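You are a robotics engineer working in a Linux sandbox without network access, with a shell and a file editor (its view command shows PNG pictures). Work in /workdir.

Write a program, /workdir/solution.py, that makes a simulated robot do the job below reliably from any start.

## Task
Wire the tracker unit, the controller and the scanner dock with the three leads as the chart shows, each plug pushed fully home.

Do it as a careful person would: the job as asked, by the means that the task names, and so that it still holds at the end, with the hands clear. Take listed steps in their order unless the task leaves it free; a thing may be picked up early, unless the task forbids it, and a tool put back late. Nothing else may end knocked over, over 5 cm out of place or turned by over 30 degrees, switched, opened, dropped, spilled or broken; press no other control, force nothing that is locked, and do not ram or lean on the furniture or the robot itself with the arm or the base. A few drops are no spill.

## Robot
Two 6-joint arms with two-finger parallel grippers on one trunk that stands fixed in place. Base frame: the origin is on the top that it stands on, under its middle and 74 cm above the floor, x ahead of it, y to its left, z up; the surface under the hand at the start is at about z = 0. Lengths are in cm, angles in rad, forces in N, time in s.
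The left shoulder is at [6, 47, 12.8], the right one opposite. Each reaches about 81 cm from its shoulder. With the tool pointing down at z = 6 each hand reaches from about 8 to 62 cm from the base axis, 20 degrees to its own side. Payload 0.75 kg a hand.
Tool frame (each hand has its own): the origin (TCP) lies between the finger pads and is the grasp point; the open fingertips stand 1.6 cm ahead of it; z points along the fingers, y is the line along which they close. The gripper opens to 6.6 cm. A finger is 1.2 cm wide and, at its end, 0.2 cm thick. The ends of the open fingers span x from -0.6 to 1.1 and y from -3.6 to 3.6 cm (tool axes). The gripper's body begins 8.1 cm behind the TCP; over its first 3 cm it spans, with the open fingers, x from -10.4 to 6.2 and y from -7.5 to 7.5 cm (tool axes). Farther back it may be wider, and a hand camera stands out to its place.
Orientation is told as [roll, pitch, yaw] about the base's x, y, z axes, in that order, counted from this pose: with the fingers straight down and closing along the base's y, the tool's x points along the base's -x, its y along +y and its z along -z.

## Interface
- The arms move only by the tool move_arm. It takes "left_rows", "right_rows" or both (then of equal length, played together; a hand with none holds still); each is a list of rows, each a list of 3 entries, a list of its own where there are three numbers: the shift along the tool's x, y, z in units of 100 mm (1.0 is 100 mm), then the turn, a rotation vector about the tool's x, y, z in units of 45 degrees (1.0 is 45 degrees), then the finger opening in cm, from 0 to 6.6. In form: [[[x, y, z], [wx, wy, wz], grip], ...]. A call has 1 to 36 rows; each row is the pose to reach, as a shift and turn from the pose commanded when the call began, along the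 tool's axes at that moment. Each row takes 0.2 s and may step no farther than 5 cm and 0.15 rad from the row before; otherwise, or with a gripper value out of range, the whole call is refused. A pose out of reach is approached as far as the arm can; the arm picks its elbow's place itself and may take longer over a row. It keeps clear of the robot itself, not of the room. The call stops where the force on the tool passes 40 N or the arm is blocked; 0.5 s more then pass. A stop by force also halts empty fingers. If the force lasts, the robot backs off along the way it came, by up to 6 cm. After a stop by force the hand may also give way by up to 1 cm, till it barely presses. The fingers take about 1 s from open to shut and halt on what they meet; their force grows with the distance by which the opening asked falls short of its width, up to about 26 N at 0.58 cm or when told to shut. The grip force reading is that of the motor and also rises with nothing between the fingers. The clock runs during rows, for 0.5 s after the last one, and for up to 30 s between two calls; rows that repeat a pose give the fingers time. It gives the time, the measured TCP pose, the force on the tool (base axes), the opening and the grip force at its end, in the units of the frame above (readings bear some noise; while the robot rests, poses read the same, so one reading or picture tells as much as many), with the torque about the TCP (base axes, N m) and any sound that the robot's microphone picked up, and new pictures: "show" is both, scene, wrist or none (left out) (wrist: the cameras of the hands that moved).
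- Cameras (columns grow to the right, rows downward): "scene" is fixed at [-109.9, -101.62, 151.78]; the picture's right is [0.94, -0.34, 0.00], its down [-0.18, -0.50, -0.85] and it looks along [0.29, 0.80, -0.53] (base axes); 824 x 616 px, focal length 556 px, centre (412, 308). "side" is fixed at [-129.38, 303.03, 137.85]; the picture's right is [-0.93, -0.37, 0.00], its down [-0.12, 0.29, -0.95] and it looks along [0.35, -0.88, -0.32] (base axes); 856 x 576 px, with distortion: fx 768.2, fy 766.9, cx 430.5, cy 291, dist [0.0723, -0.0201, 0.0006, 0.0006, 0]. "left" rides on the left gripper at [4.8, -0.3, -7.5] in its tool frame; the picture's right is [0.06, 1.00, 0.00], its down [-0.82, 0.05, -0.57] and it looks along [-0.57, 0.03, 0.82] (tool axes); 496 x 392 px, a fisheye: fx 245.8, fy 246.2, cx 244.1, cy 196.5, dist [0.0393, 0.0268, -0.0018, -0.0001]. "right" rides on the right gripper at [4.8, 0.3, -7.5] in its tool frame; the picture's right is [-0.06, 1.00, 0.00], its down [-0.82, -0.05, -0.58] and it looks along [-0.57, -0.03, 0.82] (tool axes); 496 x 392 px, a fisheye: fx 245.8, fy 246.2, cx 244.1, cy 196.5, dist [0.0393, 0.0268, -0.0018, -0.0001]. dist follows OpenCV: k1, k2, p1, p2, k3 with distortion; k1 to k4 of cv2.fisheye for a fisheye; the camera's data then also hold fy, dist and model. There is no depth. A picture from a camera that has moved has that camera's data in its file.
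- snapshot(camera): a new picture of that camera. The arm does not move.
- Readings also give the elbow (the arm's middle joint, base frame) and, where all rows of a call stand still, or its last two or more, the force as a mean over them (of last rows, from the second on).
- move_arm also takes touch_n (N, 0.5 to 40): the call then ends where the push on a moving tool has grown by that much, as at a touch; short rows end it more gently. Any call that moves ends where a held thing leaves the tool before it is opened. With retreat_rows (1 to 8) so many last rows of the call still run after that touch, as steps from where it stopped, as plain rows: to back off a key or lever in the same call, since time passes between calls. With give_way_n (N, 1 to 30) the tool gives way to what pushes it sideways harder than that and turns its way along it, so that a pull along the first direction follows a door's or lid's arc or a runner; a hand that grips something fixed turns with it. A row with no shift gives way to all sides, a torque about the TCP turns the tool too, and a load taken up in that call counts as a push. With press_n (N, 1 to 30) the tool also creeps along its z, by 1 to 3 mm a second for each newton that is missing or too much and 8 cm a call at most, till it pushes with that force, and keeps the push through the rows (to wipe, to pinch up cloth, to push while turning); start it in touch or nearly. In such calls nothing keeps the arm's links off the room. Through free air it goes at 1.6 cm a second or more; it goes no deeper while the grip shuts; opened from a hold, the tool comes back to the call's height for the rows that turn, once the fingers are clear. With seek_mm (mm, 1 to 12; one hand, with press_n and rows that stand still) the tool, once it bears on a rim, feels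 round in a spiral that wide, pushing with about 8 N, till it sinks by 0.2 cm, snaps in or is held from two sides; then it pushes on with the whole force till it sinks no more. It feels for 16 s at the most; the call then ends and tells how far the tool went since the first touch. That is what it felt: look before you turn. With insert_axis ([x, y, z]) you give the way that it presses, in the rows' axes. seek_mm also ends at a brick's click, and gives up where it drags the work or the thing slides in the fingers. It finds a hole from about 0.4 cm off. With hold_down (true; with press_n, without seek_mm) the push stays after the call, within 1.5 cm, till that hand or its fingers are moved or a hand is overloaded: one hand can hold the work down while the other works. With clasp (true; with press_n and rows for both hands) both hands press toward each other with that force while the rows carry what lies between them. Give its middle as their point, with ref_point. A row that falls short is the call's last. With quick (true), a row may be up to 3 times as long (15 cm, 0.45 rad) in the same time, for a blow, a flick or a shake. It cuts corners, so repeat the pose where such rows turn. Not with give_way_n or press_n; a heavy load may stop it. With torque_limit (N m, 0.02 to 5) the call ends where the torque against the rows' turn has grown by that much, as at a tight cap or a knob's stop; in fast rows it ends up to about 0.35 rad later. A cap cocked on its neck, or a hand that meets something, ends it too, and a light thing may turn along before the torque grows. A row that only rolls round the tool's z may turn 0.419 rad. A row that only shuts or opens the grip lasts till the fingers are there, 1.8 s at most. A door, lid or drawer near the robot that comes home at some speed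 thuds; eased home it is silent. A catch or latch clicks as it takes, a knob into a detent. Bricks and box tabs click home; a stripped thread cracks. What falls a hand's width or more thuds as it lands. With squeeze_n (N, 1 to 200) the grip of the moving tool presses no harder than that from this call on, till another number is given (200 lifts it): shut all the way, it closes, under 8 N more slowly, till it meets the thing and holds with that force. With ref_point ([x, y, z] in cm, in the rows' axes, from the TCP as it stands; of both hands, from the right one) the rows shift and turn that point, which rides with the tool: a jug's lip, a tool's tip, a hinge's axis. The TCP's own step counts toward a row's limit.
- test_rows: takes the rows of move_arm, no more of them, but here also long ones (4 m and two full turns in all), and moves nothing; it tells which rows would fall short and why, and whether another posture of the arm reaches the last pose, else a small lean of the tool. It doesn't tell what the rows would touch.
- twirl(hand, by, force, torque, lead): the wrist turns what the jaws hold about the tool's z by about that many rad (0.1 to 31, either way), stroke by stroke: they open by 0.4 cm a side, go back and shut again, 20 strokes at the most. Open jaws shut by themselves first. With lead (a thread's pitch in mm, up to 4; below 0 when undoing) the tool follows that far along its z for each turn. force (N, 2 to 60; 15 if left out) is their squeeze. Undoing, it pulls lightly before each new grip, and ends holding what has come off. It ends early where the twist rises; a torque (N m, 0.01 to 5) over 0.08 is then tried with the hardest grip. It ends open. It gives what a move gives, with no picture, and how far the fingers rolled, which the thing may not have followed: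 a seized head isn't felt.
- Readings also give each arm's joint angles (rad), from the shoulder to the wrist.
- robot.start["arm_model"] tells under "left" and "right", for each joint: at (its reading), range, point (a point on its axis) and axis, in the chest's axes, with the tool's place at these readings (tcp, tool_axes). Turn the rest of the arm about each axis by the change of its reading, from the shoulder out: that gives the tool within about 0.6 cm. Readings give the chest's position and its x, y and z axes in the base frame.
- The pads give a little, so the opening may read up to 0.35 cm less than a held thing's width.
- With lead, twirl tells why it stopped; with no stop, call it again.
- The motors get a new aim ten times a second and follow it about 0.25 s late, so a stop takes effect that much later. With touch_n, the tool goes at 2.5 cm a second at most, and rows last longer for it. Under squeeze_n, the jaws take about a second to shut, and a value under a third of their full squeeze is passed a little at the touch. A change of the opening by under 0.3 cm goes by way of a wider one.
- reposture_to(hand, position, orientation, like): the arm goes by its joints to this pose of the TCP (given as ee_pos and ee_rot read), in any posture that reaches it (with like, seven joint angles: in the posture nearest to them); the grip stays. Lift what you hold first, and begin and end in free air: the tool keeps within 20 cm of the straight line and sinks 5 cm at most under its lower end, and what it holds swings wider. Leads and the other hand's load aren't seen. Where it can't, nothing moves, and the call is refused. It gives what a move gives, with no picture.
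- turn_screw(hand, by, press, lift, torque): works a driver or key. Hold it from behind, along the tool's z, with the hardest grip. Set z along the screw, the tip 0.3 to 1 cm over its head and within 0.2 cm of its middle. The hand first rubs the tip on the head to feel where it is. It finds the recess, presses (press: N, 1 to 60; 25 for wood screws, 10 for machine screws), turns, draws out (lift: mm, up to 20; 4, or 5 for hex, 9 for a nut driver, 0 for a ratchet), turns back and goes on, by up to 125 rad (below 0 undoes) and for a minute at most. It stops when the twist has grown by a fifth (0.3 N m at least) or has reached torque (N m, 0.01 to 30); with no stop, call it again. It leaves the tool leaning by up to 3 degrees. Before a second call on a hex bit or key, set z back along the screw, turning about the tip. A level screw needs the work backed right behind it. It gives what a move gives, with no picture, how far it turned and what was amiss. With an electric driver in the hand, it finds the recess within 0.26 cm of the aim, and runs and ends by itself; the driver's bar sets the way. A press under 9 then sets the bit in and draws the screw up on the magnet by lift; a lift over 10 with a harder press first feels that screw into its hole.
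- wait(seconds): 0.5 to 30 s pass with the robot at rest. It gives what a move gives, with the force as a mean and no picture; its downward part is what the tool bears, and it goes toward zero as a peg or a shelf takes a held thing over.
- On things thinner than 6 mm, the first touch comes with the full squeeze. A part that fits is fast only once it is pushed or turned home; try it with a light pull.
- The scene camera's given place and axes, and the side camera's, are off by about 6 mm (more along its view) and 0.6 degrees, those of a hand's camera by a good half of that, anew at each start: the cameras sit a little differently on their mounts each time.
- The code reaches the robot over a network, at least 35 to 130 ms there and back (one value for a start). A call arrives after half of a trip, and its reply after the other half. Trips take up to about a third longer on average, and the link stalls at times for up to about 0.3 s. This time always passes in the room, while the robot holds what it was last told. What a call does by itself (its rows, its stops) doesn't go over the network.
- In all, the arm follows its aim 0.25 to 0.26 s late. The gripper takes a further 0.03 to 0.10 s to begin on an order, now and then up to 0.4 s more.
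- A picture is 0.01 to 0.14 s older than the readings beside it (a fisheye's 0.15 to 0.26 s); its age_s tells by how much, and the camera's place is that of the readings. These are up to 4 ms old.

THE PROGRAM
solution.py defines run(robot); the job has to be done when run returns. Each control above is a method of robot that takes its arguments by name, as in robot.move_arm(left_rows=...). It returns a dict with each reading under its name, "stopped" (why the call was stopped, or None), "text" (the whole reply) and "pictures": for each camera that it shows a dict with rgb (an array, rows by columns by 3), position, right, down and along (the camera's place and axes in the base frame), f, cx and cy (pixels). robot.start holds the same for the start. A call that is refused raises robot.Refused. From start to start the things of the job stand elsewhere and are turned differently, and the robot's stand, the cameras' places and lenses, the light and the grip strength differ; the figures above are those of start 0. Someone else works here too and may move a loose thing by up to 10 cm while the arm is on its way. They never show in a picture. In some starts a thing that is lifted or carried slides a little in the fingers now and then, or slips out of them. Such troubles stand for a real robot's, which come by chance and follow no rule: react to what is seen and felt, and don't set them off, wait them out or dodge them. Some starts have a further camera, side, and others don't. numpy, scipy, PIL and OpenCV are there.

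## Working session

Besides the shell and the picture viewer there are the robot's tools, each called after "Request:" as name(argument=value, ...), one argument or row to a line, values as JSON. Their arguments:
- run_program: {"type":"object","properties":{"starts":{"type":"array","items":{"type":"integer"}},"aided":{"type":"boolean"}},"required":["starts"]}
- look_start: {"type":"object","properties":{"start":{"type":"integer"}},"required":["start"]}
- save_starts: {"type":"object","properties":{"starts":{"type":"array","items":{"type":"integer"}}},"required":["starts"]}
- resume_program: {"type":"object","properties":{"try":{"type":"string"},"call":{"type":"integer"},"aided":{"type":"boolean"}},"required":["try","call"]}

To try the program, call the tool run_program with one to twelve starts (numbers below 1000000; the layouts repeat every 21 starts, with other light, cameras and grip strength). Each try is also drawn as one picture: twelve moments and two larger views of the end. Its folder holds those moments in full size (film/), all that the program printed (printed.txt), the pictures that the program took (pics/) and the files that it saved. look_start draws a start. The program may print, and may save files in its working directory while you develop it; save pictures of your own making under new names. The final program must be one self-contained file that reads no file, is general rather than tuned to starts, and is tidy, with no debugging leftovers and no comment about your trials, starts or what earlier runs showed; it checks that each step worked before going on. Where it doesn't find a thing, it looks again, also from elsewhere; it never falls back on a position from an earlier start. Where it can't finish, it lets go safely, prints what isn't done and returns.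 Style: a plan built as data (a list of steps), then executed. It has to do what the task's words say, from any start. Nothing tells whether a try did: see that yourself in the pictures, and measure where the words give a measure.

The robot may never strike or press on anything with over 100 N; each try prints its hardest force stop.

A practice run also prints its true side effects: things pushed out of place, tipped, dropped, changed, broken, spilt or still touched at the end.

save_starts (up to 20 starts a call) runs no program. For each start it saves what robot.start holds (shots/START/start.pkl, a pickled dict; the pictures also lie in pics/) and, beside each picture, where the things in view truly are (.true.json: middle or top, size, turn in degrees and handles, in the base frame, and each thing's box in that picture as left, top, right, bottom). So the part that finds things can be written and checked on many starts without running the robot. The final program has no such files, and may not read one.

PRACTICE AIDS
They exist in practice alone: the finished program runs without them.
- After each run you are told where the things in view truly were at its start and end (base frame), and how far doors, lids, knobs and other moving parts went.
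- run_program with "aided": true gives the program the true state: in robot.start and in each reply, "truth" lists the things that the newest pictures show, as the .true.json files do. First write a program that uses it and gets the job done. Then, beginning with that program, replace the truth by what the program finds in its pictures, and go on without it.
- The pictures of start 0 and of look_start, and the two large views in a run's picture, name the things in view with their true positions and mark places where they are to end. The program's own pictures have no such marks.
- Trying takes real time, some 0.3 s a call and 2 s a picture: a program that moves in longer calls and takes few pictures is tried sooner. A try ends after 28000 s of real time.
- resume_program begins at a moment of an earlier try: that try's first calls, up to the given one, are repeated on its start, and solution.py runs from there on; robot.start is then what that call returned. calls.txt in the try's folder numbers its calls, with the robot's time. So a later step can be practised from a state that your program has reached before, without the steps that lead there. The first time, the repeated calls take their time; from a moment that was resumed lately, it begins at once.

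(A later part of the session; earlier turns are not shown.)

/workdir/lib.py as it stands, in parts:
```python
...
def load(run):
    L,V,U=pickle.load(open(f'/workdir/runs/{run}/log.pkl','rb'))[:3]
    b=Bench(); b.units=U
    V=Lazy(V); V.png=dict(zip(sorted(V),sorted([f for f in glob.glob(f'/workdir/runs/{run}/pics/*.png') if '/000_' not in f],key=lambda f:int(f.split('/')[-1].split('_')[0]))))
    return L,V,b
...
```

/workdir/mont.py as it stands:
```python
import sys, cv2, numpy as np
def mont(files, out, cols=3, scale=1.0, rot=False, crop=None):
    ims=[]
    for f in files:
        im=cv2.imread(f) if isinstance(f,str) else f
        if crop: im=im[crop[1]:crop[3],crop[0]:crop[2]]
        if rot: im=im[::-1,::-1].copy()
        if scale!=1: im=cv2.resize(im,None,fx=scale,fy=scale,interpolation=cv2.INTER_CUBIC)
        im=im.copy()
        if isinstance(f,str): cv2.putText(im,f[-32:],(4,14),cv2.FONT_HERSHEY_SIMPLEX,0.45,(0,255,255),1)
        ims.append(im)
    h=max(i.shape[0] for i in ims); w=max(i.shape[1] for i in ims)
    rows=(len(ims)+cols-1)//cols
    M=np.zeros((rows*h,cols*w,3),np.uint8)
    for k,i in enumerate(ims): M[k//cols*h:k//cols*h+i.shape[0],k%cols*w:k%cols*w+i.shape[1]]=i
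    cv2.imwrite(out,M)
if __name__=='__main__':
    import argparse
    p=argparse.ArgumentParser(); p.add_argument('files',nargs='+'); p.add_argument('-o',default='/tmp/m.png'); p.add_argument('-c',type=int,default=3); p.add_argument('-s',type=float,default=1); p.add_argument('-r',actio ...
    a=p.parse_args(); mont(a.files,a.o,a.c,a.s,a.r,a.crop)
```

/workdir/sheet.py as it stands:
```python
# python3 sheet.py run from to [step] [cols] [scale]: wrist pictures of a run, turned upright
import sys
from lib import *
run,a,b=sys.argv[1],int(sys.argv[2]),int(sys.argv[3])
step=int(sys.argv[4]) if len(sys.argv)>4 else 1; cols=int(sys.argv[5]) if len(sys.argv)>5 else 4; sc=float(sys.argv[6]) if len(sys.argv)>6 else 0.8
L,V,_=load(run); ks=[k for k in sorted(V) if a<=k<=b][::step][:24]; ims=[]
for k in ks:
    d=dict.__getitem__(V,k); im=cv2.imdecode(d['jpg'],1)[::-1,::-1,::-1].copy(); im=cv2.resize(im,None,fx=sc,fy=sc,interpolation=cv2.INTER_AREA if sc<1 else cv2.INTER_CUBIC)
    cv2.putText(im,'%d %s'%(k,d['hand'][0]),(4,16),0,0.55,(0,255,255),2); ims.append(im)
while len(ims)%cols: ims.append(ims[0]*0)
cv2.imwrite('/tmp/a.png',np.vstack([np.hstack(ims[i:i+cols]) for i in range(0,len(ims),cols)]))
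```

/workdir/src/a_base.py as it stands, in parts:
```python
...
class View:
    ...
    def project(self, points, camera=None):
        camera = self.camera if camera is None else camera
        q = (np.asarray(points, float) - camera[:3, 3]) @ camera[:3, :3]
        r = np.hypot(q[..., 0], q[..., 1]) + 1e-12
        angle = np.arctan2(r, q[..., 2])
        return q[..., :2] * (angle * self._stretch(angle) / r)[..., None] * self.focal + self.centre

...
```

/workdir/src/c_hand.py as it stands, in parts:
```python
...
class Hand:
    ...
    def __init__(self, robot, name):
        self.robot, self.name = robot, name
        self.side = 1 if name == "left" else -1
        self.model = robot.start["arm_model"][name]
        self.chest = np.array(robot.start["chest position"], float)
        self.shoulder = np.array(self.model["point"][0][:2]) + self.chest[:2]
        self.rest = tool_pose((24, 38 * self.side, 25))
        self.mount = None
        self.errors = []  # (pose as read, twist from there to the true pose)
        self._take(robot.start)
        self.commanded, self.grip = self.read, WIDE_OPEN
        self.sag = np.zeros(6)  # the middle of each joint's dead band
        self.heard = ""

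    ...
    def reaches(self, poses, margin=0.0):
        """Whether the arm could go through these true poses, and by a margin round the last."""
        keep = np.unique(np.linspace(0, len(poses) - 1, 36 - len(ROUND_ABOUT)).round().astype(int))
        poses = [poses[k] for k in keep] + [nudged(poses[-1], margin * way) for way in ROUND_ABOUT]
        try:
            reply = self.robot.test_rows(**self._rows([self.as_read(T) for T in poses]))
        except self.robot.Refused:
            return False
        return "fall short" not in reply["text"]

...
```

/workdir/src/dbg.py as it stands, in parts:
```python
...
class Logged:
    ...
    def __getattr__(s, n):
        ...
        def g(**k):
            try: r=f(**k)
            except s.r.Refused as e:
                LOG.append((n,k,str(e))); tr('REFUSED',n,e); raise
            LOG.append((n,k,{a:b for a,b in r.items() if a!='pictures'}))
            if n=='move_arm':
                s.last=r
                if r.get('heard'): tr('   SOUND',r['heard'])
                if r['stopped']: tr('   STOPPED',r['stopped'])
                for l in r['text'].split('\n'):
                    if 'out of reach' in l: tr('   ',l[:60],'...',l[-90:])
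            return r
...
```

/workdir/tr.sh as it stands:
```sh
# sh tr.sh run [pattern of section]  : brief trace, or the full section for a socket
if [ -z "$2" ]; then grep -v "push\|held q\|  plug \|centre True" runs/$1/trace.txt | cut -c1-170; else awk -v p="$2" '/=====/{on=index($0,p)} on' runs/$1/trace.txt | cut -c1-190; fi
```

```bash
cd /workdir && cat > /tmp/z.py <<'E'
import sys; sys.path.insert(0,'/workdir')
from lib import *
L,V,b=load('036_start125')
ims=[]
for k in (129,134,141,176,181,433):
    v=V[k]; c=v.project(np.array([19.3,31,0.8]))
    ims.append(cv2.resize(cv2.getRectSubPix(np.ascontiguousarray(v.rgb[...,::-1]),(150,150),(float(c[0]),float(c[1]))),None,fx=3,fy=3,interpolation=cv2.INTER_CUBIC))
cv2.imwrite('/tmp/a.png',np.vstack([np.hstack(ims[:3]),np.hstack(ims[3:])]))
E
python3 /tmp/z.py
```

```text
(no output)
```

View /tmp/a.png

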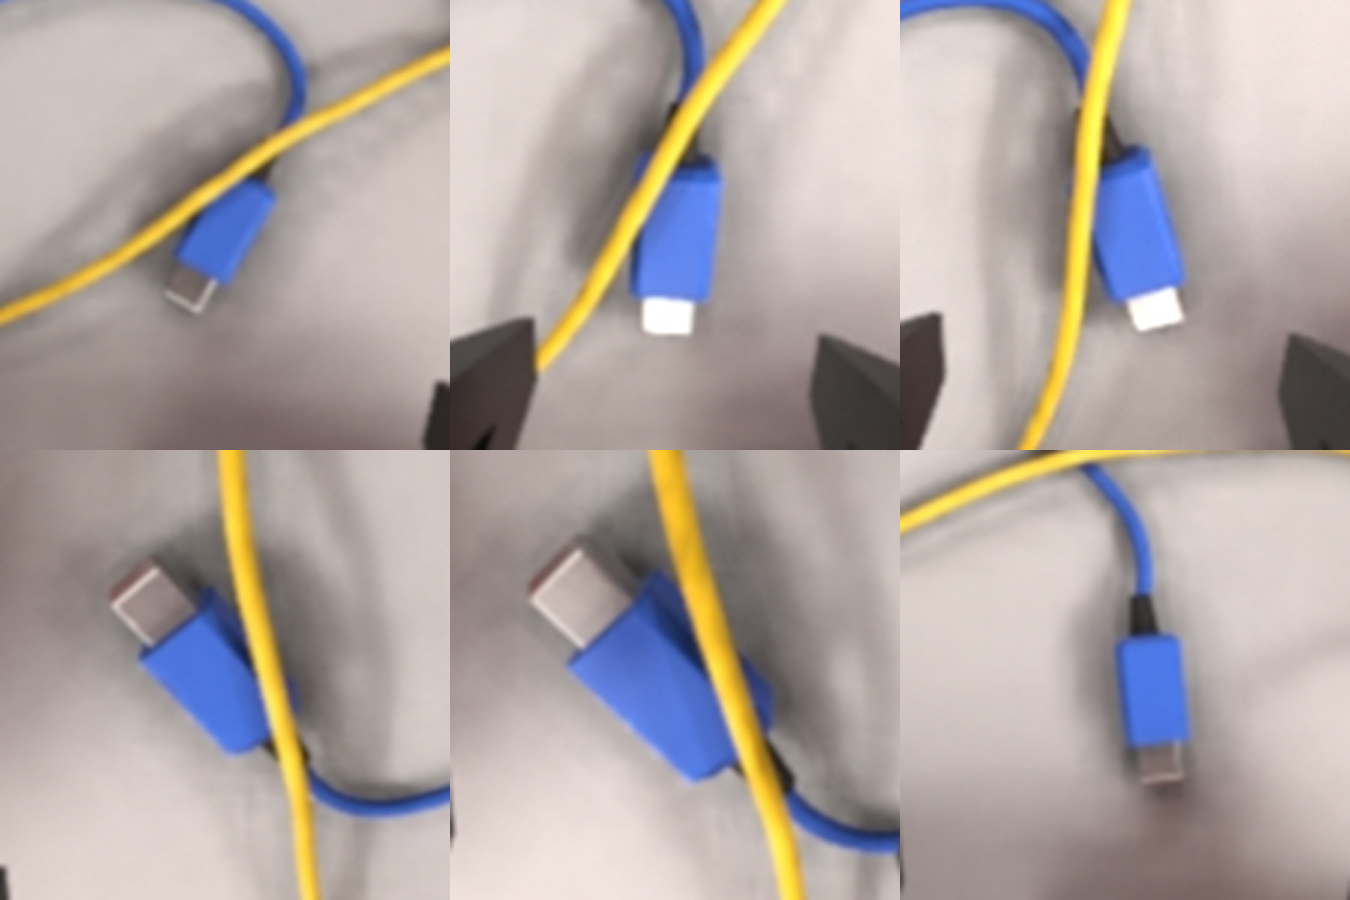

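```bash
cd /workdir && sh tr.sh 036_start124 TRIGGER | head -42; cat > /tmp/z.py <<'E'
import sys; sys.path.insert(0,'/workdir')
from lib import *
L,V,b=load('036_start124')
for i in list(range(347,390))+list(range(408,418))+list(range(449,465)):
    n,k,r=L[i]
    if n=='test_rows': print(i+1,n,r['text'][:260].replace('\n',' '))
    elif n=='move_arm': print(i+1,n,len(k['right_rows']),r['right_ee_pos'],np.degrees(r['right_ee_rot']),r['right_joint angles'])
E
python3 /tmp/z.py
```

```text
 347 ===== connect TRIGGER () {} t=522
 350   plug [ 22.36 -40.8    0.52   0.     0.21   7.11] loc 51 tool [ 23.63 -41.24  13.83   0.36  11.22  -0.24]
 358  grasp (0.8,) right [  20.52  -41.11    1.68   -0.08   -5.92 -149.96] along -1.7 open 4.9 room 1.8 [ 20.31 -24.   -29.4 ]
 360   plug [ 22.46 -40.19   0.66   0.    -5.94   7.49] loc 0 tool [  20.51  -41.18    8.64   -0.35   -6.11 -150.39]
 365   plug [ 22.35 -40.44   0.77  -0.    -4.77   7.25] loc 0 tool [  20.32  -40.54    4.46    2.33   -0.73 -149.56]
 371   centre True [ 22.64 -40.43   1.01   0.    -3.61   6.37] q 0.91 off [ 0.11  0.1   0.    0.12 -1.39  0.25] F [-2.52  0.01 -0.71]
 372   pinch 1.48 [  20.77  -40.82    2.09    0.54   -3.28 -151.01] [-1.78 -0.2  -0.37]
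 376 ===== let_go TRIGGER <run_path>.Trouble: there is no free way for the plug
 377     right hand out of reach, approached as far as the arm can: r ... e arm can: row 5 (row 5: the arm would meet the robot's body; short by 0.6 cm and 0.0 rad)
 384     right hand out of reach, approached as far as the arm can: r ... arm can: row 1 (row 1: the arm would meet the robot's body; short by 0.7 cm and 0.017 rad)
 385     right hand out of reach, approached as far as the arm can: r ... arm can: row 1 (row 1: the arm would meet the robot's body; short by 1.0 cm and 0.017 rad)
 386     right hand out of reach, approached as far as the arm can: r ... arm can: row 1 (row 1: the arm would meet the robot's body; short by 1.3 cm and 0.017 rad)
 387     right hand out of reach, approached as far as the arm can: r ... arm can: row 1 (row 1: the arm would meet the robot's body; short by 1.5 cm and 0.017 rad)
 389 ===== connect TRIGGER () {} t=563
 391   plug [ 20.55 -41.84   0.46   0.     0.     9.  ] loc 48 tool [ 24.07 -40.34  13.72  -0.64  12.04  -0.44]
 398  grasp (0.8,) right [  18.92  -42.08    1.62   -0.    -17.19 -148.08] along -1.7 open 4.9 room 1.5 [ 18.29 -25.97 -29.4 ]
 400   plug [ 20.81 -41.32   0.66  -0.    -1.11   8.7 ] loc 0 tool [  18.9   -42.12    8.46   -0.28  -17.43 -147.91]
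 403   plug [ 20.74 -41.41   0.75   0.    -0.92   8.01] loc 0 tool [  19.1   -41.53    4.81    0.22  -16.3  -148.11]
 407   centre True [ 20.74 -41.47   0.77   0.    -0.     7.37] q 0.82 off [ 0.02  0.03  0.    0.06  0.72 -0.36] F [0.05 1.16 0.87]
 408   pinch 1.46 [  19.03  -41.72    1.92    0.44  -16.6  -149.49] [0.39 0.79 1.63]
 412 ===== let_go TRIGGER <run_path>.Trouble: there is no free way for the plug
 413     right hand out of reach, approached as far as the arm can: r ... e arm can: row 3 (row 3: the arm would meet the robot's body; short by 0.4 cm and 0.0 rad)
 414     right hand out of reach, approached as far as the arm can: r ... arm can: row 1 (row 1: the arm would meet the robot's body; short by 0.7 cm and 0.017 rad)
 415     right hand out of reach, approached as far as the arm can: r ... arm can: row 1 (row 1: the arm would meet the robot's body; short by 0.8 cm and 0.017 rad)
 416     right hand out of reach, approached as far as the arm can: r ... arm can: row 1 (row 1: the arm would meet the robot's body; short by 1.2 cm and 0.017 rad)
 418 ===== connect TRIGGER () {} t=598
 420   plug [ 19.66 -42.67   0.35   0.     1.65   6.83] loc 45 tool [ 24.05 -41.21  13.73  -0.35  12.4   -0.77]
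 434  grasp (0.8,) right [  19.04  -42.73    1.54   -0.68  -18.71 -150.04] along -0.7 open 4.9 room 1.6 [ 10.29 -25.87 -29.4 ]
 436   plug [ 19.97 -42.22   0.69   0.    -1.     6.69] loc 0 tool [  19.19  -42.67    8.5    -0.81  -19.3  -149.58]
 441   plug [ 19.85 -42.33   0.63   0.     0.4    5.31] loc 0 tool [  19.18  -42.31    4.72    0.45  -16.8  -150.49]
 448   centre True [ 19.91 -42.27   0.76   0.     0.97   5.57] q 0.81 off [-0.15 -0.04 -0.18 -0.28  0.94  0.13] F [-0.19 -0.42 -2.21]
 449   pinch 1.47 [  19.5   -42.23    2.11   -0.42  -16.78 -151.51] [-0.71 -0.49 -0.71]
 453 ===== let_go TRIGGER <run_path>.Trouble: there is no free way for the plug
 454     right hand out of reach, approached as far as the arm can: r ... e arm can: row 4 (row 4: the arm would meet the robot's body; short by 0.7 cm and 0.0 rad)
 461     right hand out of reach, approached as far as the arm can: r ... arm can: row 1 (row 1: the arm would meet the robot's body; short by 0.7 cm and 0.017 rad)
 462     right hand out of reach, approached as far as the arm can: r ... arm can: row 1 (row 1: the arm would meet the robot's body; short by 0.8 cm and 0.017 rad)
 463     right hand out of reach, approached as far as the arm can: r ... arm can: row 1 (row 1: the arm would meet the robot's body; short by 1.3 cm and 0.017 rad)
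 465 ===== connect TRIGGER () {} t=646
 467   plug [ 18.29 -43.66   0.31  -0.     2.49   3.05] loc 36 tool [ 24.22 -42.14  13.83  -0.04  12.22  -0.09]
 546  grasp none (0.8,)
 583  TOW () right [  2.78 -25.61   1.97   0.   -17.19  87.66] along 0.0 open 4.0 room 2.0 [18.22 -4.14 87.66]
 593   pinch 0.33 [  2.83 -25.74   1.91   0.   -17.17  84.69] [ 1.49  0.06 -0.24]Traceback (most recent call last):
  File "/tmp/z.py", line 7, in <module>
    elif n=='move_arm': print(i+1,n,len(k['right_rows']),r['right_ee_pos'],np.degrees(r['right_ee_rot']),r['right_joint angles'])
                                        ~^^^^^^^^^^^^^^
KeyError: 'right_rows'
```

```bash
cd /workdir && cat > /tmp/z.py <<'E'
import sys; sys.path.insert(0,'/workdir')
from lib import *
L,V,b=load('036_start124')
for i in list(range(349,390))+list(range(408,418))+list(range(449,475)):
    n,k,r=L[i]
    if n=='test_rows': print(i+1,n,len(list(k.values())[0]),r['text'][:300].replace('\n',' '))
    elif n=='move_arm' and 'right_rows' in k: print(i+1,n,len(k['right_rows']),r['right_ee_pos'],np.degrees(r['right_ee_rot']),r['right_joint angles'])
E
python3 /tmp/z.py; python3 sheet.py 036_start124 350 470 1 4 0.7
```

```text
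351 move_arm 3 [23.85, -40.68, 13.88] [ 3.266 12.319 -2.005] [0.222, -0.387, 0.0, 2.279, 0.112, 1.445, 0.237]
352 test_rows 36 every row is in reach
353 test_rows 36 right hand would fall short: row 35, 36 (row 35: joint 6 at its end (1 is at the shoulder); short by 0.2 cm and 0.663 rad; another posture of the arm reaches the last pose)
354 test_rows 36 right hand would fall short: row 35, 36 (row 35: joint 6 at its end (1 is at the shoulder); short by 0.3 cm and 0.698 rad; another posture of the arm reaches the last pose)
355 test_rows 36 right hand would fall short: row 24, 25, 26, 27, 28, 29, 30, 31, 32, 33, 34, 35, 36 (row 24: joint 6 at its end (1 is at the shoulder); short by 0.8 cm and 0.0 rad; another posture of the arm reaches the last pose)
356 test_rows 36 right hand would fall short: row 35, 36 (row 35: joint 6 at its end (1 is at the shoulder); short by 0.3 cm and 0.855 rad; another posture of the arm reaches the last pose)
357 test_rows 36 right hand would fall short: row 24, 25, 26, 27, 28, 29, 30, 31, 32, 33, 34, 35, 36 (row 24: joint 6 at its end (1 is at the shoulder); short by 3.7 cm and 0.0 rad; another posture of the arm reaches the last pose)
358 test_rows 36 every row is in reach
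359 move_arm 33 [20.38, -41.25, 8.63] [  -3.495   -6.875 -152.922] [0.325, -0.483, 0.0, 2.529, 0.045, 1.225, 2.979]
361 test_rows 8 every row is in reach
362 move_arm 5 [20.42, -40.74, 4.62] [  -0.974   -1.203 -152.636] [0.389, -0.463, 0.0, 2.665, 0.019, 0.962, 3.04]
363 move_arm 3 [20.39, -40.67, 4.73] [  -0.802   -0.573 -152.693] [0.398, -0.475, 0.0, 2.667, 0.016, 0.96, 3.053]
364 move_arm 3 [20.18, -40.63, 4.45] [  -0.802   -1.49  -152.407] [0.407, -0.459, 0.0, 2.67, 0.016, 0.958, 3.056]
366 test_rows 8 every row is in reach
367 move_arm 4 [20.05, -40.85, 1.84] [  -1.089   -2.12  -152.808] [0.391, -0.367, 0.0, 2.719, 0.023, 0.826, 3.042]
368 move_arm 3 [20.24, -40.82, 1.85] [  -1.203   -2.406 -152.808] [0.387, -0.354, 0.0, 2.71, 0.024, 0.829, 3.037]
370 move_arm 3 [20.47, -40.91, 2.03] [  -2.292   -4.526 -153.725] [0.358, -0.325, 0.0, 2.679, 0.042, 0.869, 3.012]
372 move_arm 3 [20.63, -40.91, 2.08] [  -2.578   -4.125 -153.725] [0.347, -0.325, 0.0, 2.677, 0.049, 0.864, 2.997]
373 move_arm 5 [20.7, -40.86, 3.33] [  -2.521   -3.323 -153.324] [0.351, -0.379, 0.0, 2.662, 0.045, 0.92, 2.997]
374 test_rows 36 right hand would fall short: row 18 (row 18: joint 6 at its end (1 is at the shoulder); short by 0.5 cm and 3.473 rad; another posture of the arm reaches the last pose)
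375 test_rows 36 right hand would fall short: row 18 (row 18: joint 6 at its end (1 is at the shoulder); short by 0.5 cm and 3.578 rad; another posture of the arm reaches the last pose)
376 test_rows 36 right hand would fall short: row 18 (row 18: joint 6 at its end (1 is at the shoulder); short by 0.4 cm and 3.491 rad; another posture of the arm reaches the last pose)
377 move_arm 7 [18.46, -40.89, 3.54] [  -2.406   -3.209 -153.209] [0.4, -0.475, 0.0, 2.721, 0.047, 0.953, 3.046]
378 test_rows 36 right hand would fall short: row 5, 18 (row 5: the arm would meet the robot's body; short by 1.2 cm and 0.0 rad; another posture of the arm reaches the last pose)
379 test_rows 36 right hand would fall short: row 5, 18 (row 5: the arm would meet the robot's body; short by 1.2 cm and 0.0 rad; another posture of the arm reaches the last pose)
380 test_rows 30 right hand would fall short: row 11, 14, 15, 16, 17, 18, 19, 20, 21, 22, 23, 24, 25, 26, 27, 28, 29, 30 (row 11: the arm would meet the robot's body; short by 0.8 cm and 0.0 rad; another posture of the arm reaches the last pose)
381 test_rows 36 right hand would fall short: row 5, 18 (row 5: the arm would meet the robot's body; short by 1.2 cm and 0.0 rad; another posture of the arm reaches the last pose)
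382 test_rows 36 right hand would fall short: row 5, 18 (row 5: the arm would meet the robot's body; short by 1.2 cm and 0.0 rad; another posture of the arm reaches the last pose)
383 test_rows 36 right hand would fall short: row 5, 19 (row 5: the arm would meet the robot's body; short by 1.6 cm and 0.0 rad; another posture of the arm reaches the last pose)
384 move_arm 3 [18.42, -40.89, 3.52] [  -2.406   -3.209 -153.209] [0.4, -0.475, 0.0, 2.721, 0.047, 0.953, 3.046]
385 move_arm 3 [18.41, -40.9, 3.52] [  -2.521   -3.209 -153.209] [0.401, -0.475, 0.0, 2.721, 0.047, 0.953, 3.046]
386 move_arm 3 [18.4, -40.9, 3.51] [  -2.521   -3.266 -153.209] [0.401, -0.475, 0.0, 2.723, 0.047, 0.953, 3.046]
387 move_arm 3 [18.39, -40.9, 3.5] [  -2.521   -3.266 -153.209] [0.401, -0.475, 0.0, 2.723, 0.047, 0.953, 3.046]
388 move_arm 3 [18.34, -40.84, 3.49] [  -2.693   -3.323 -153.209] [0.401, -0.475, 0.0, 2.723, 0.054, 0.953, 3.044]
389 move_arm 10 [18.34, -40.97, 13.82] [  -2.807   -3.209 -153.667] [0.389, -0.691, 0.0, 2.463, 0.045, 1.429, 3.065]
390 move_arm 31 [24.32, -39.84, 13.82] [ 2.464 13.235 -2.005] [0.262, -0.351, 0.0, 2.253, 0.11, 1.449, 0.276]
409 move_arm 5 [19.0, -41.75, 3.15] [  -2.807  -16.73  -151.261] [0.368, -0.246, 0.0, 2.595, 0.012, 1.086, 3.009]
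410 test_rows 36 right hand would fall short: row 18 (row 18: joint 6 at its end (1 is at the shoulder); short by 0.4 cm and 3.526 rad; another posture of the arm reaches the last pose)
411 test_rows 36 right hand would fall short: row 18 (row 18: joint 6 at its end (1 is at the shoulder); short by 0.5 cm and 3.613 rad; another posture of the arm reaches the last pose)
412 test_rows 36 right hand would fall short: row 18 (row 18: joint 6 at its end (1 is at the shoulder); short by 0.5 cm and 3.526 rad; another posture of the arm reaches the last pose)
413 move_arm 7 [17.69, -41.76, 3.22] [  -2.578  -16.902 -150.974] [0.398, -0.286, 0.0, 2.632, 0.016, 1.094, 3.032]
414 move_arm 3 [17.66, -41.77, 3.21] [  -2.578  -17.017 -150.974] [0.4, -0.286, 0.0, 2.632, 0.016, 1.094, 3.032]
415 move_arm 3 [17.65, -41.77, 3.2] [  -2.578  -17.017 -150.974] [0.4, -0.286, 0.0, 2.634, 0.017, 1.094, 3.032]
416 move_arm 3 [17.64, -41.77, 3.19] [  -2.578  -17.017 -150.974] [0.4, -0.286, 0.0, 2.634, 0.017, 1.094, 3.032]
417 move_arm 3 [17.63, -41.76, 3.16] [  -2.578  -16.788 -151.032] [0.4, -0.29, 0.0, 2.635, 0.017, 1.091, 3.032]
418 move_arm 11 [17.16, -41.88, 13.98] [  -2.521  -16.558 -150.802] [0.405, -0.557, 0.0, 2.409, 0.014, 1.581, 3.04]
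450 move_arm 5 [19.41, -42.22, 3.4] [  -3.724  -17.475 -153.209] [0.316, -0.234, 0.0, 2.578, 0.021, 1.108, 2.986]
451 test_rows 36 right hand would fall short: row 18 (row 18: joint 6 at its end (1 is at the shoulder); short by 0.5 cm and 3.7 rad; another posture of the arm reaches the last pose)
452 test_rows 36 right hand would fall short: row 18 (row 18: joint 6 at its end (1 is at the shoulder); short by 0.7 cm and 3.787 rad; another posture of the arm reaches the last pose)
453 test_rows 36 right hand would fall short: row 18 (row 18: joint 6 at its end (1 is at the shoulder); short by 0.6 cm and 3.718 rad; another posture of the arm reaches the last pose)
454 move_arm 7 [17.88, -42.19, 3.44] [  -3.782  -17.189 -152.98 ] [0.342, -0.29, 0.0, 2.625, 0.03, 1.11, 3.004]
455 test_rows 36 right hand would fall short: row 1, 2, 3, 4, 5, 6, 7, 8, 18 (row 1: the arm would meet the robot's body; short by 1.9 cm and 0.017 rad; another posture of the arm reaches the last pose)
456 test_rows 31 right hand would fall short: row 1, 2, 3, 4, 5, 6, 7, 8, 9, 10, 11, 12, 13, 14, 15, 16, 17, 18, 19, 20, 21, 22, 23, 24, 25, 26, 27, 28, 29, 30, 31 (row 1: the arm would meet the robot's body; short by 1.9 cm and 0.017 rad; another posture of the arm reaches the last pose)
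457 test_rows 36 right hand would fall short: row 1, 2, 3, 4, 5, 6, 7, 8, 9, 10, 11, 12, 13, 14, 15, 16, 17, 18 (row 1: the arm would meet the robot's body; short by 1.9 cm and 0.017 rad; another posture of the arm reaches the last pose)
458 test_rows 31 right hand would fall short: row 1, 2, 3, 4, 5, 6, 7, 8, 9, 10, 11, 12, 13, 14, 15, 16, 17, 18, 19, 20, 21, 22, 23, 24, 25, 26, 27, 28, 29, 30, 31 (row 1: the arm would meet the robot's body; short by 1.9 cm and 0.017 rad; another posture of the arm reaches the last pose)
459 test_rows 32 right hand would fall short: row 1, 2, 3, 4, 5, 6, 7, 8, 9, 10, 11, 12, 13, 14, 15, 16, 17, 18, 19, 20, 21, 22, 23, 24, 25, 26, 27, 28, 29, 30, 31, 32 (row 1: the arm would meet the robot's body; short by 1.9 cm and 0.017 rad; another posture of the arm reaches the last pose)
460 test_rows 30 right hand would fall short: row 1, 2, 3, 4, 5, 6, 7, 8, 9, 10, 11, 12, 13, 14, 15, 16, 17, 18, 19, 20, 21, 22, 23, 24, 25, 26, 27, 28, 29, 30 (row 1: the arm would meet the robot's body; short by 1.9 cm and 0.017 rad; another posture of the arm reaches the last pose)
461 move_arm 3 [17.84, -42.2, 3.43] [  -3.782  -17.189 -152.98 ] [0.342, -0.29, 0.0, 2.627, 0.03, 1.11, 3.004]
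462 move_arm 3 [17.78, -42.21, 3.39] [  -3.782  -17.303 -152.98 ] [0.344, -0.29, 0.0, 2.627, 0.031, 1.11, 3.005]
463 move_arm 3 [17.77, -42.21, 3.39] [  -3.782  -17.303 -152.98 ] [0.344, -0.29, 0.0, 2.628, 0.031, 1.11, 3.005]
464 move_arm 3 [17.73, -42.18, 3.38] [  -3.724  -17.418 -152.98 ] [0.347, -0.29, 0.0, 2.628, 0.03, 1.11, 3.011]
465 move_arm 11 [17.54, -42.21, 13.8] [  -3.724  -17.59  -153.381] [0.347, -0.531, 0.0, 2.402, 0.03, 1.583, 3.03]
466 move_arm 31 [24.51, -41.57, 13.95] [ 2.979 12.949 -1.891] [0.182, -0.361, 0.0, 2.258, 0.099, 1.459, 0.199]
468 move_arm 3 [24.53, -41.53, 13.98] [ 2.922 13.006 -1.604] [0.185, -0.361, 0.0, 2.257, 0.098, 1.459, 0.197]
469 test_rows 36 right hand would fall short: row 24, 25, 26, 27, 28, 29, 30, 31, 32, 33, 34, 35, 36 (row 24: joint 6 at its end (1 is at the shoulder); short by 0.4 cm and 0.209 rad; no clear posture reaches the last pose from here; it does with the tool turned by [-0.279, 0.419, 0.157] rad about the base axes)
470 move_arm 3 [24.52, -41.53, 13.95] [ 2.865 13.178 -1.604] [0.185, -0.36, 0.0, 2.257, 0.098, 1.461, 0.197]
471 test_rows 36 right hand would fall short: row 24, 25, 26, 27, 28, 29, 30, 31, 32, 33, 34, 35, 36 (row 24: joint 6 at its end (1 is at the shoulder); short by 0.4 cm and 0.209 rad; no clear posture reaches the last pose from here; it does with the tool turned by [-0.279, 0.419, 0.157] rad about the base axes)
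472 move_arm 3 [24.56, -41.52, 13.97] [ 2.922 13.121 -1.49 ] [0.187, -0.36, 0.0, 2.255, 0.098, 1.459, 0.195]
473 test_rows 17 right hand would fall short: row 9, 10, 11, 12, 13, 14, 15, 16, 17 (row 9: the arm would meet the robot's body; short by 2.3 cm and 0.0 rad; no clear posture reaches the last pose from here; it does with the tool turned by [-0.297, 0.419, 0.017] rad about the base axes)
474 test_rows 17 right hand would fall short: row 10, 11, 12, 13, 14, 15, 16, 17 (row 10: the arm would meet the robot's body; short by 0.7 cm and 0.0 rad; no clear posture reaches the last pose from here; it does with the tool turned by [-0.157, 0.209, 0.0] rad about the base axes)
475 move_arm 3 [24.56, -41.54, 13.98] [ 2.922 13.006 -1.49 ] [0.187, -0.36, 0.0, 2.255, 0.098, 1.459, 0.195]
```

View /tmp/a.png

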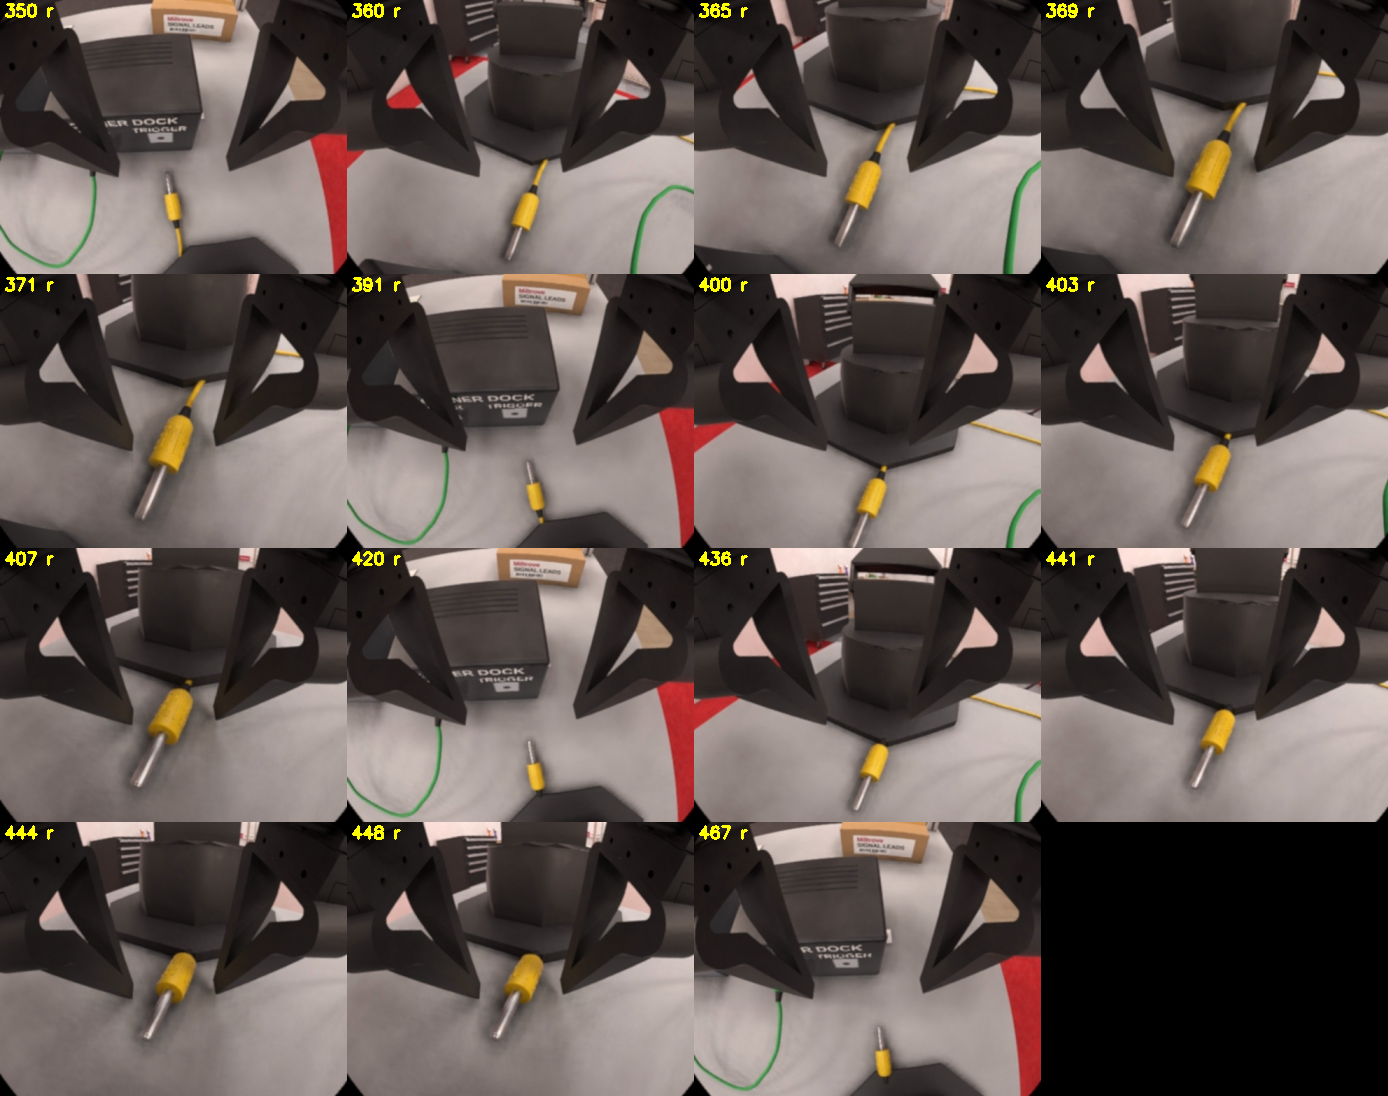

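```bash
cd /workdir && cat > /tmp/z.py <<'E'
import sys,glob,pickle,numpy as np
for f in sorted(glob.glob('/workdir/runs/03[356]*/log.pkl')):
    L=pickle.load(open(f,'rb'))[0]
    for i,(n,k,r) in enumerate(L):
        if n in('test_rows','move_arm'):
            w=np.array([x[1] for x in list(k.values())[0]])*np.pi/4
            j=np.where(np.linalg.norm(np.diff(w,axis=0),axis=1)>3)[0]
            if len(j): print(f.split('/')[3],i+1,n,j+2,(r if isinstance(r,str) else r['text'])[:110].replace('\n',' '))
E
python3 /tmp/z.py | awk '{c[$1" "$3]++; if (c[$1" "$3]<=3) print}' | cut -c1-190; grep -n "def lean_of" -A6 src/a_base.py; grep -n "def twist_between" -A6 src/a_base.py; python3 - <<'E'
import pickle
print(pickle.load(open('/workdir/shots/0/start.pkl','rb'))['arm_model']['right']['range'])
E
```

```text
033_start60 318 test_rows [35 36] right hand would fall short: row 35 (row 35: joint 6 at its end (1 is at the shoulder); short by 0.2 cm and 0.
033_start60 319 test_rows [35 36] right hand would fall short: row 35 (row 35: joint 6 at its end (1 is at the shoulder); short by 0.2 cm and 0.
033_start60 320 test_rows [35 36] right hand would fall short: row 35 (row 35: joint 6 at its end (1 is at the shoulder); short by 0.2 cm and 0.
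033_start65 382 test_rows [35 36] right hand would fall short: row 35, 36 (row 35: the arm would meet the robot's body; short by 0.7 cm and 5.74
033_start71 239 test_rows [36] left hand would fall short: row 36 (row 36: the arm would meet the robot's body; short by 0.0 cm and 5.899 rad
033_start71 243 test_rows [36] left hand would fall short: row 36 (row 36: the arm would meet the robot's body; short by 0.0 cm and 5.794 rad
033_start71 246 test_rows [36] left hand would fall short: row 36 (row 36: the arm would meet the robot's body; short by 0.1 cm and 5.986 rad
033_start72 270 test_rows [35 36] left hand would fall short: row 23, 24, 25, 26, 27, 28, 29, 30, 31, 32, 33, 34, 35, 36 (row 23: joint 6 at its
033_start72 271 test_rows [35 36] left hand would fall short: row 23, 24, 25, 26, 27, 28, 29, 30, 31, 32, 33, 34, 35, 36 (row 23: joint 6 at its
035_start76 326 test_rows [36] right hand would fall short: row 23, 24, 25, 26, 27, 28, 29, 30, 31, 32, 33, 34, 35, 36 (row 23: joint 6 at it
035_start78 102 test_rows [35 36] left hand would fall short: row 18, 19, 20, 21, 22, 23, 24, 25, 26, 27, 28, 29, 30, 31, 32, 33, 34, 35, 36 (ro
035_start78 106 test_rows [35 36] left hand would fall short: row 19, 20, 21, 22, 23, 24, 25, 26, 27, 28, 29, 30, 31, 32, 33, 34, 35, 36 (row 19
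035_start78 107 test_rows [35 36] left hand would fall short: row 18, 19, 20, 21, 22, 23, 24, 25, 26, 27, 28, 29, 30, 31, 32, 33, 34, 35, 36 (ro
035_start81 326 test_rows [35 36] right hand would fall short: row 35 (row 35: joint 6 at its end (1 is at the shoulder); short by 0.1 cm and 0.
035_start81 327 test_rows [35 36] right hand would fall short: row 35 (row 35: joint 6 at its end (1 is at the shoulder); short by 0.2 cm and 0.
035_start81 328 test_rows [35 36] right hand would fall short: row 35 (row 35: joint 6 at its end (1 is at the shoulder); short by 0.1 cm and 0.
035_start82 353 test_rows [35 36] right hand would fall short: row 35, 36 (row 35: joint 6 at its end (1 is at the shoulder); short by 0.3 cm an
035_start82 354 test_rows [35 36] right hand would fall short: row 35, 36 (row 35: joint 6 at its end (1 is at the shoulder); short by 0.2 cm an
035_start82 355 test_rows [35 36] right hand would fall short: row 35, 36 (row 35: joint 6 at its end (1 is at the shoulder); short by 0.2 cm an
036_start120 97 test_rows [35 36] left hand would fall short: row 19, 20, 21, 22, 23, 24, 25, 26, 27, 28, 29, 30, 31, 32, 33, 34, 35, 36 (row 19
036_start120 101 test_rows [35 36] left hand would fall short: row 19, 20, 21, 22, 23, 24, 25, 26, 27, 28, 29, 30, 31, 32, 33, 34, 35, 36 (row 19
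036_start120 102 test_rows [35 36] left hand would fall short: row 19, 20, 21, 22, 23, 24, 25, 26, 27, 28, 29, 30, 31, 32, 33, 34, 35, 36 (row 19
036_start122 174 test_rows [36] left hand would fall short: row 32, 36 (row 32: the arm would meet the robot's body; short by 0.7 cm and 0.0 r
036_start122 179 test_rows [36] left hand would fall short: row 36 (row 36: the arm would meet the robot's body; short by 0.0 cm and 5.498 rad
036_start122 215 test_rows [36] left hand would fall short: row 28, 29, 30, 31, 32, 33, 34, 35, 36 (row 28: the arm would meet the robot's bod
036_start124 353 test_rows [35 36] right hand would fall short: row 35, 36 (row 35: joint 6 at its end (1 is at the shoulder); short by 0.2 cm an
036_start124 354 test_rows [35 36] right hand would fall short: row 35, 36 (row 35: joint 6 at its end (1 is at the shoulder); short by 0.3 cm an
036_start124 356 test_rows [35 36] right hand would fall short: row 35, 36 (row 35: joint 6 at its end (1 is at the shoulder); short by 0.3 cm an
130:def lean_of(T):
131-    """Roll, pitch and yaw of a tool's pose."""
132-    return Rotation.from_matrix(T[:3, :3] @ FINGERS_DOWN).as_euler("xyz")
133-
134-
135-def heading(T):
136-    return np.arctan2(T[1, 0], T[0, 0])
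103:def twist_between(A, B):
104-    turn = Rotation.from_matrix(B[:3, :3] @ A[:3, :3].T).as_rotvec()
105-    return np.r_[B[:3, 3] - A[:3, 3], turn]
106-
107-
108-def apart(A, B):
109-    """One measure for how far poses differ in place and in turn."""
[[-3.05433, 3.05433], [-1.81514, 1.22173], [0.0, 0.0], [0.03491, 3.10669], [-3.05433, 3.05433], [-1.8326, 2.19911], [-3.05433, 3.05433]]
```

```bash
cd /workdir && cat > /tmp/z.py <<'E'
import sys; sys.path.insert(0,'/workdir')
from lib import *
L,V,b=load('036_start130')
for i in list(range(133,148)):
    n,k,r=L[i]
    if n=='test_rows': print(i+1,n,len(list(k.values())[0]),r['text'][:300].replace('\n',' '))
    elif n=='move_arm' and 'right_rows' in k: print(i+1,n,len(k['right_rows']),r['right_ee_pos'],np.degrees(r['right_ee_rot']),r['right_joint angles'],[l for l in r['text'].split('\n') if 'reach' in l or 'commanded' in l])
print(np.array([np.r_[x[0],x[1]] for x in L[140][1]['right_rows']]))
E
python3 /tmp/z.py; grep -c "out of reach" runs/03[356]*/trace.txt | grep -v ":0"; cat runs/03[356]*/printed.txt | sort | uniq -c
```

```text
134 move_arm 13 [12.22, 3.65, 13.58] [-0.516 12.204  0.286] [1.368, 0.604, 0.0, 1.004, 0.208, 1.588, 1.36] []
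136 move_arm 3 [12.25, 3.75, 13.67] [-0.573 12.204  0.401] [1.368, 0.611, 0.0, 0.988, 0.208, 1.599, 1.36] []
137 test_rows 32 right hand would fall short: row 18, 19, 20, 21, 22, 23, 24, 25, 26, 27, 28, 29, 30, 31, 32 (row 18: joint 6 at its end (1 is at the shoulder); short by 0.7 cm and 0.122 rad; no clear posture reaches the last pose from here; it does with the tool turned by [0.454, 0.175, -0.209] rad about the base a
138 move_arm 3 [12.23, 3.76, 13.68] [-0.573 12.319  0.401] [1.368, 0.611, 0.0, 0.988, 0.208, 1.599, 1.36] []
139 test_rows 25 every row is in reach
140 test_rows 36 every row is in reach
141 move_arm 17 [6.65, 5.73, 9.62] [-0.401 18.908 58.041] [1.503, 1.061, 0.0, 0.298, 0.168, 2.073, 0.548] ['right hand out of reach, approached as far as the arm can: row 15 (row 15: the arm is stretched; short by 1.0 cm and 0.0 rad)']
142 move_arm 3 [6.65, 5.76, 9.65] [-0.401 18.793 58.041] [1.503, 1.068, 0.0, 0.284, 0.169, 2.079, 0.55] []
143 move_arm 7 [6.57, 5.76, 9.66] [-0.115 19.022 58.098] [1.503, 1.068, 0.0, 0.284, 0.173, 2.08, 0.55] ['right hand out of reach, approached as far as the arm can: row 1 (row 1: the arm is stretched; short by 0.8 cm and 0.0 rad)']
144 move_arm 25 [24.2, -38.11, 25.27] [0.573 1.031 0.286] [0.438, -0.506, 0.0, 1.965, 0.017, 1.693, 0.435] []
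148 test_rows 18 left hand would fall short: row 11, 13, 14, 15, 16, 17, 18 (row 11: the arm would meet the robot's body; short by 0.3 cm and 0.0 rad; another posture of the arm reaches the last pose)
[[ 0.028  0.007 -0.12  -0.02  -0.002 -0.007]
 [ 0.103  0.003 -0.009  0.028  0.017 -0.133]
 [ 0.151 -0.01   0.002  0.053  0.031 -0.246]
 [ 0.199 -0.023  0.013  0.079  0.045 -0.359]
 [ 0.247 -0.037  0.024  0.106  0.059 -0.472]
 [ 0.288 -0.052  0.035  0.137  0.068 -0.584]
 [ 0.337 -0.066  0.047  0.167  0.081 -0.695]
 [ 0.386 -0.079  0.058  0.199  0.094 -0.807]
 [ 0.435 -0.094  0.07   0.232  0.106 -0.917]
 [ 0.484 -0.108  0.081  0.267  0.117 -1.028]
 [ 0.533 -0.122  0.093  0.303  0.129 -1.138]
 [ 0.582 -0.136  0.104  0.34   0.139 -1.248]
 [ 0.541 -0.003  0.284  0.337  0.142 -1.24 ]
 [ 0.492  0.127  0.465  0.338  0.142 -1.241]
 [ 0.454  0.251  0.587  0.331  0.133 -1.249]
 [ 0.454  0.251  0.587  0.331  0.133 -1.249]
 [ 0.454  0.251  0.587  0.331  0.133 -1.249]]
runs/035_start79/trace.txt:8
runs/036_start124/trace.txt:13
runs/036_start130/trace.txt:2
     35 all three leads are connected
      1 connect DATA: the plug could not be taken
      1 connect DATA: the plug has shifted in the fingers
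      5 connect SENSOR: the plug is not seen in the fingers
      1 connect SENSOR: the right hand does not reach that far
      3 connect TRIGGER: there is no free way for the plug
      1 not connected: SENSOR
      1 while laying the plug aside: the right hand does not reach that far
      1 while lifting the hand: the right hand does not reach that far
```

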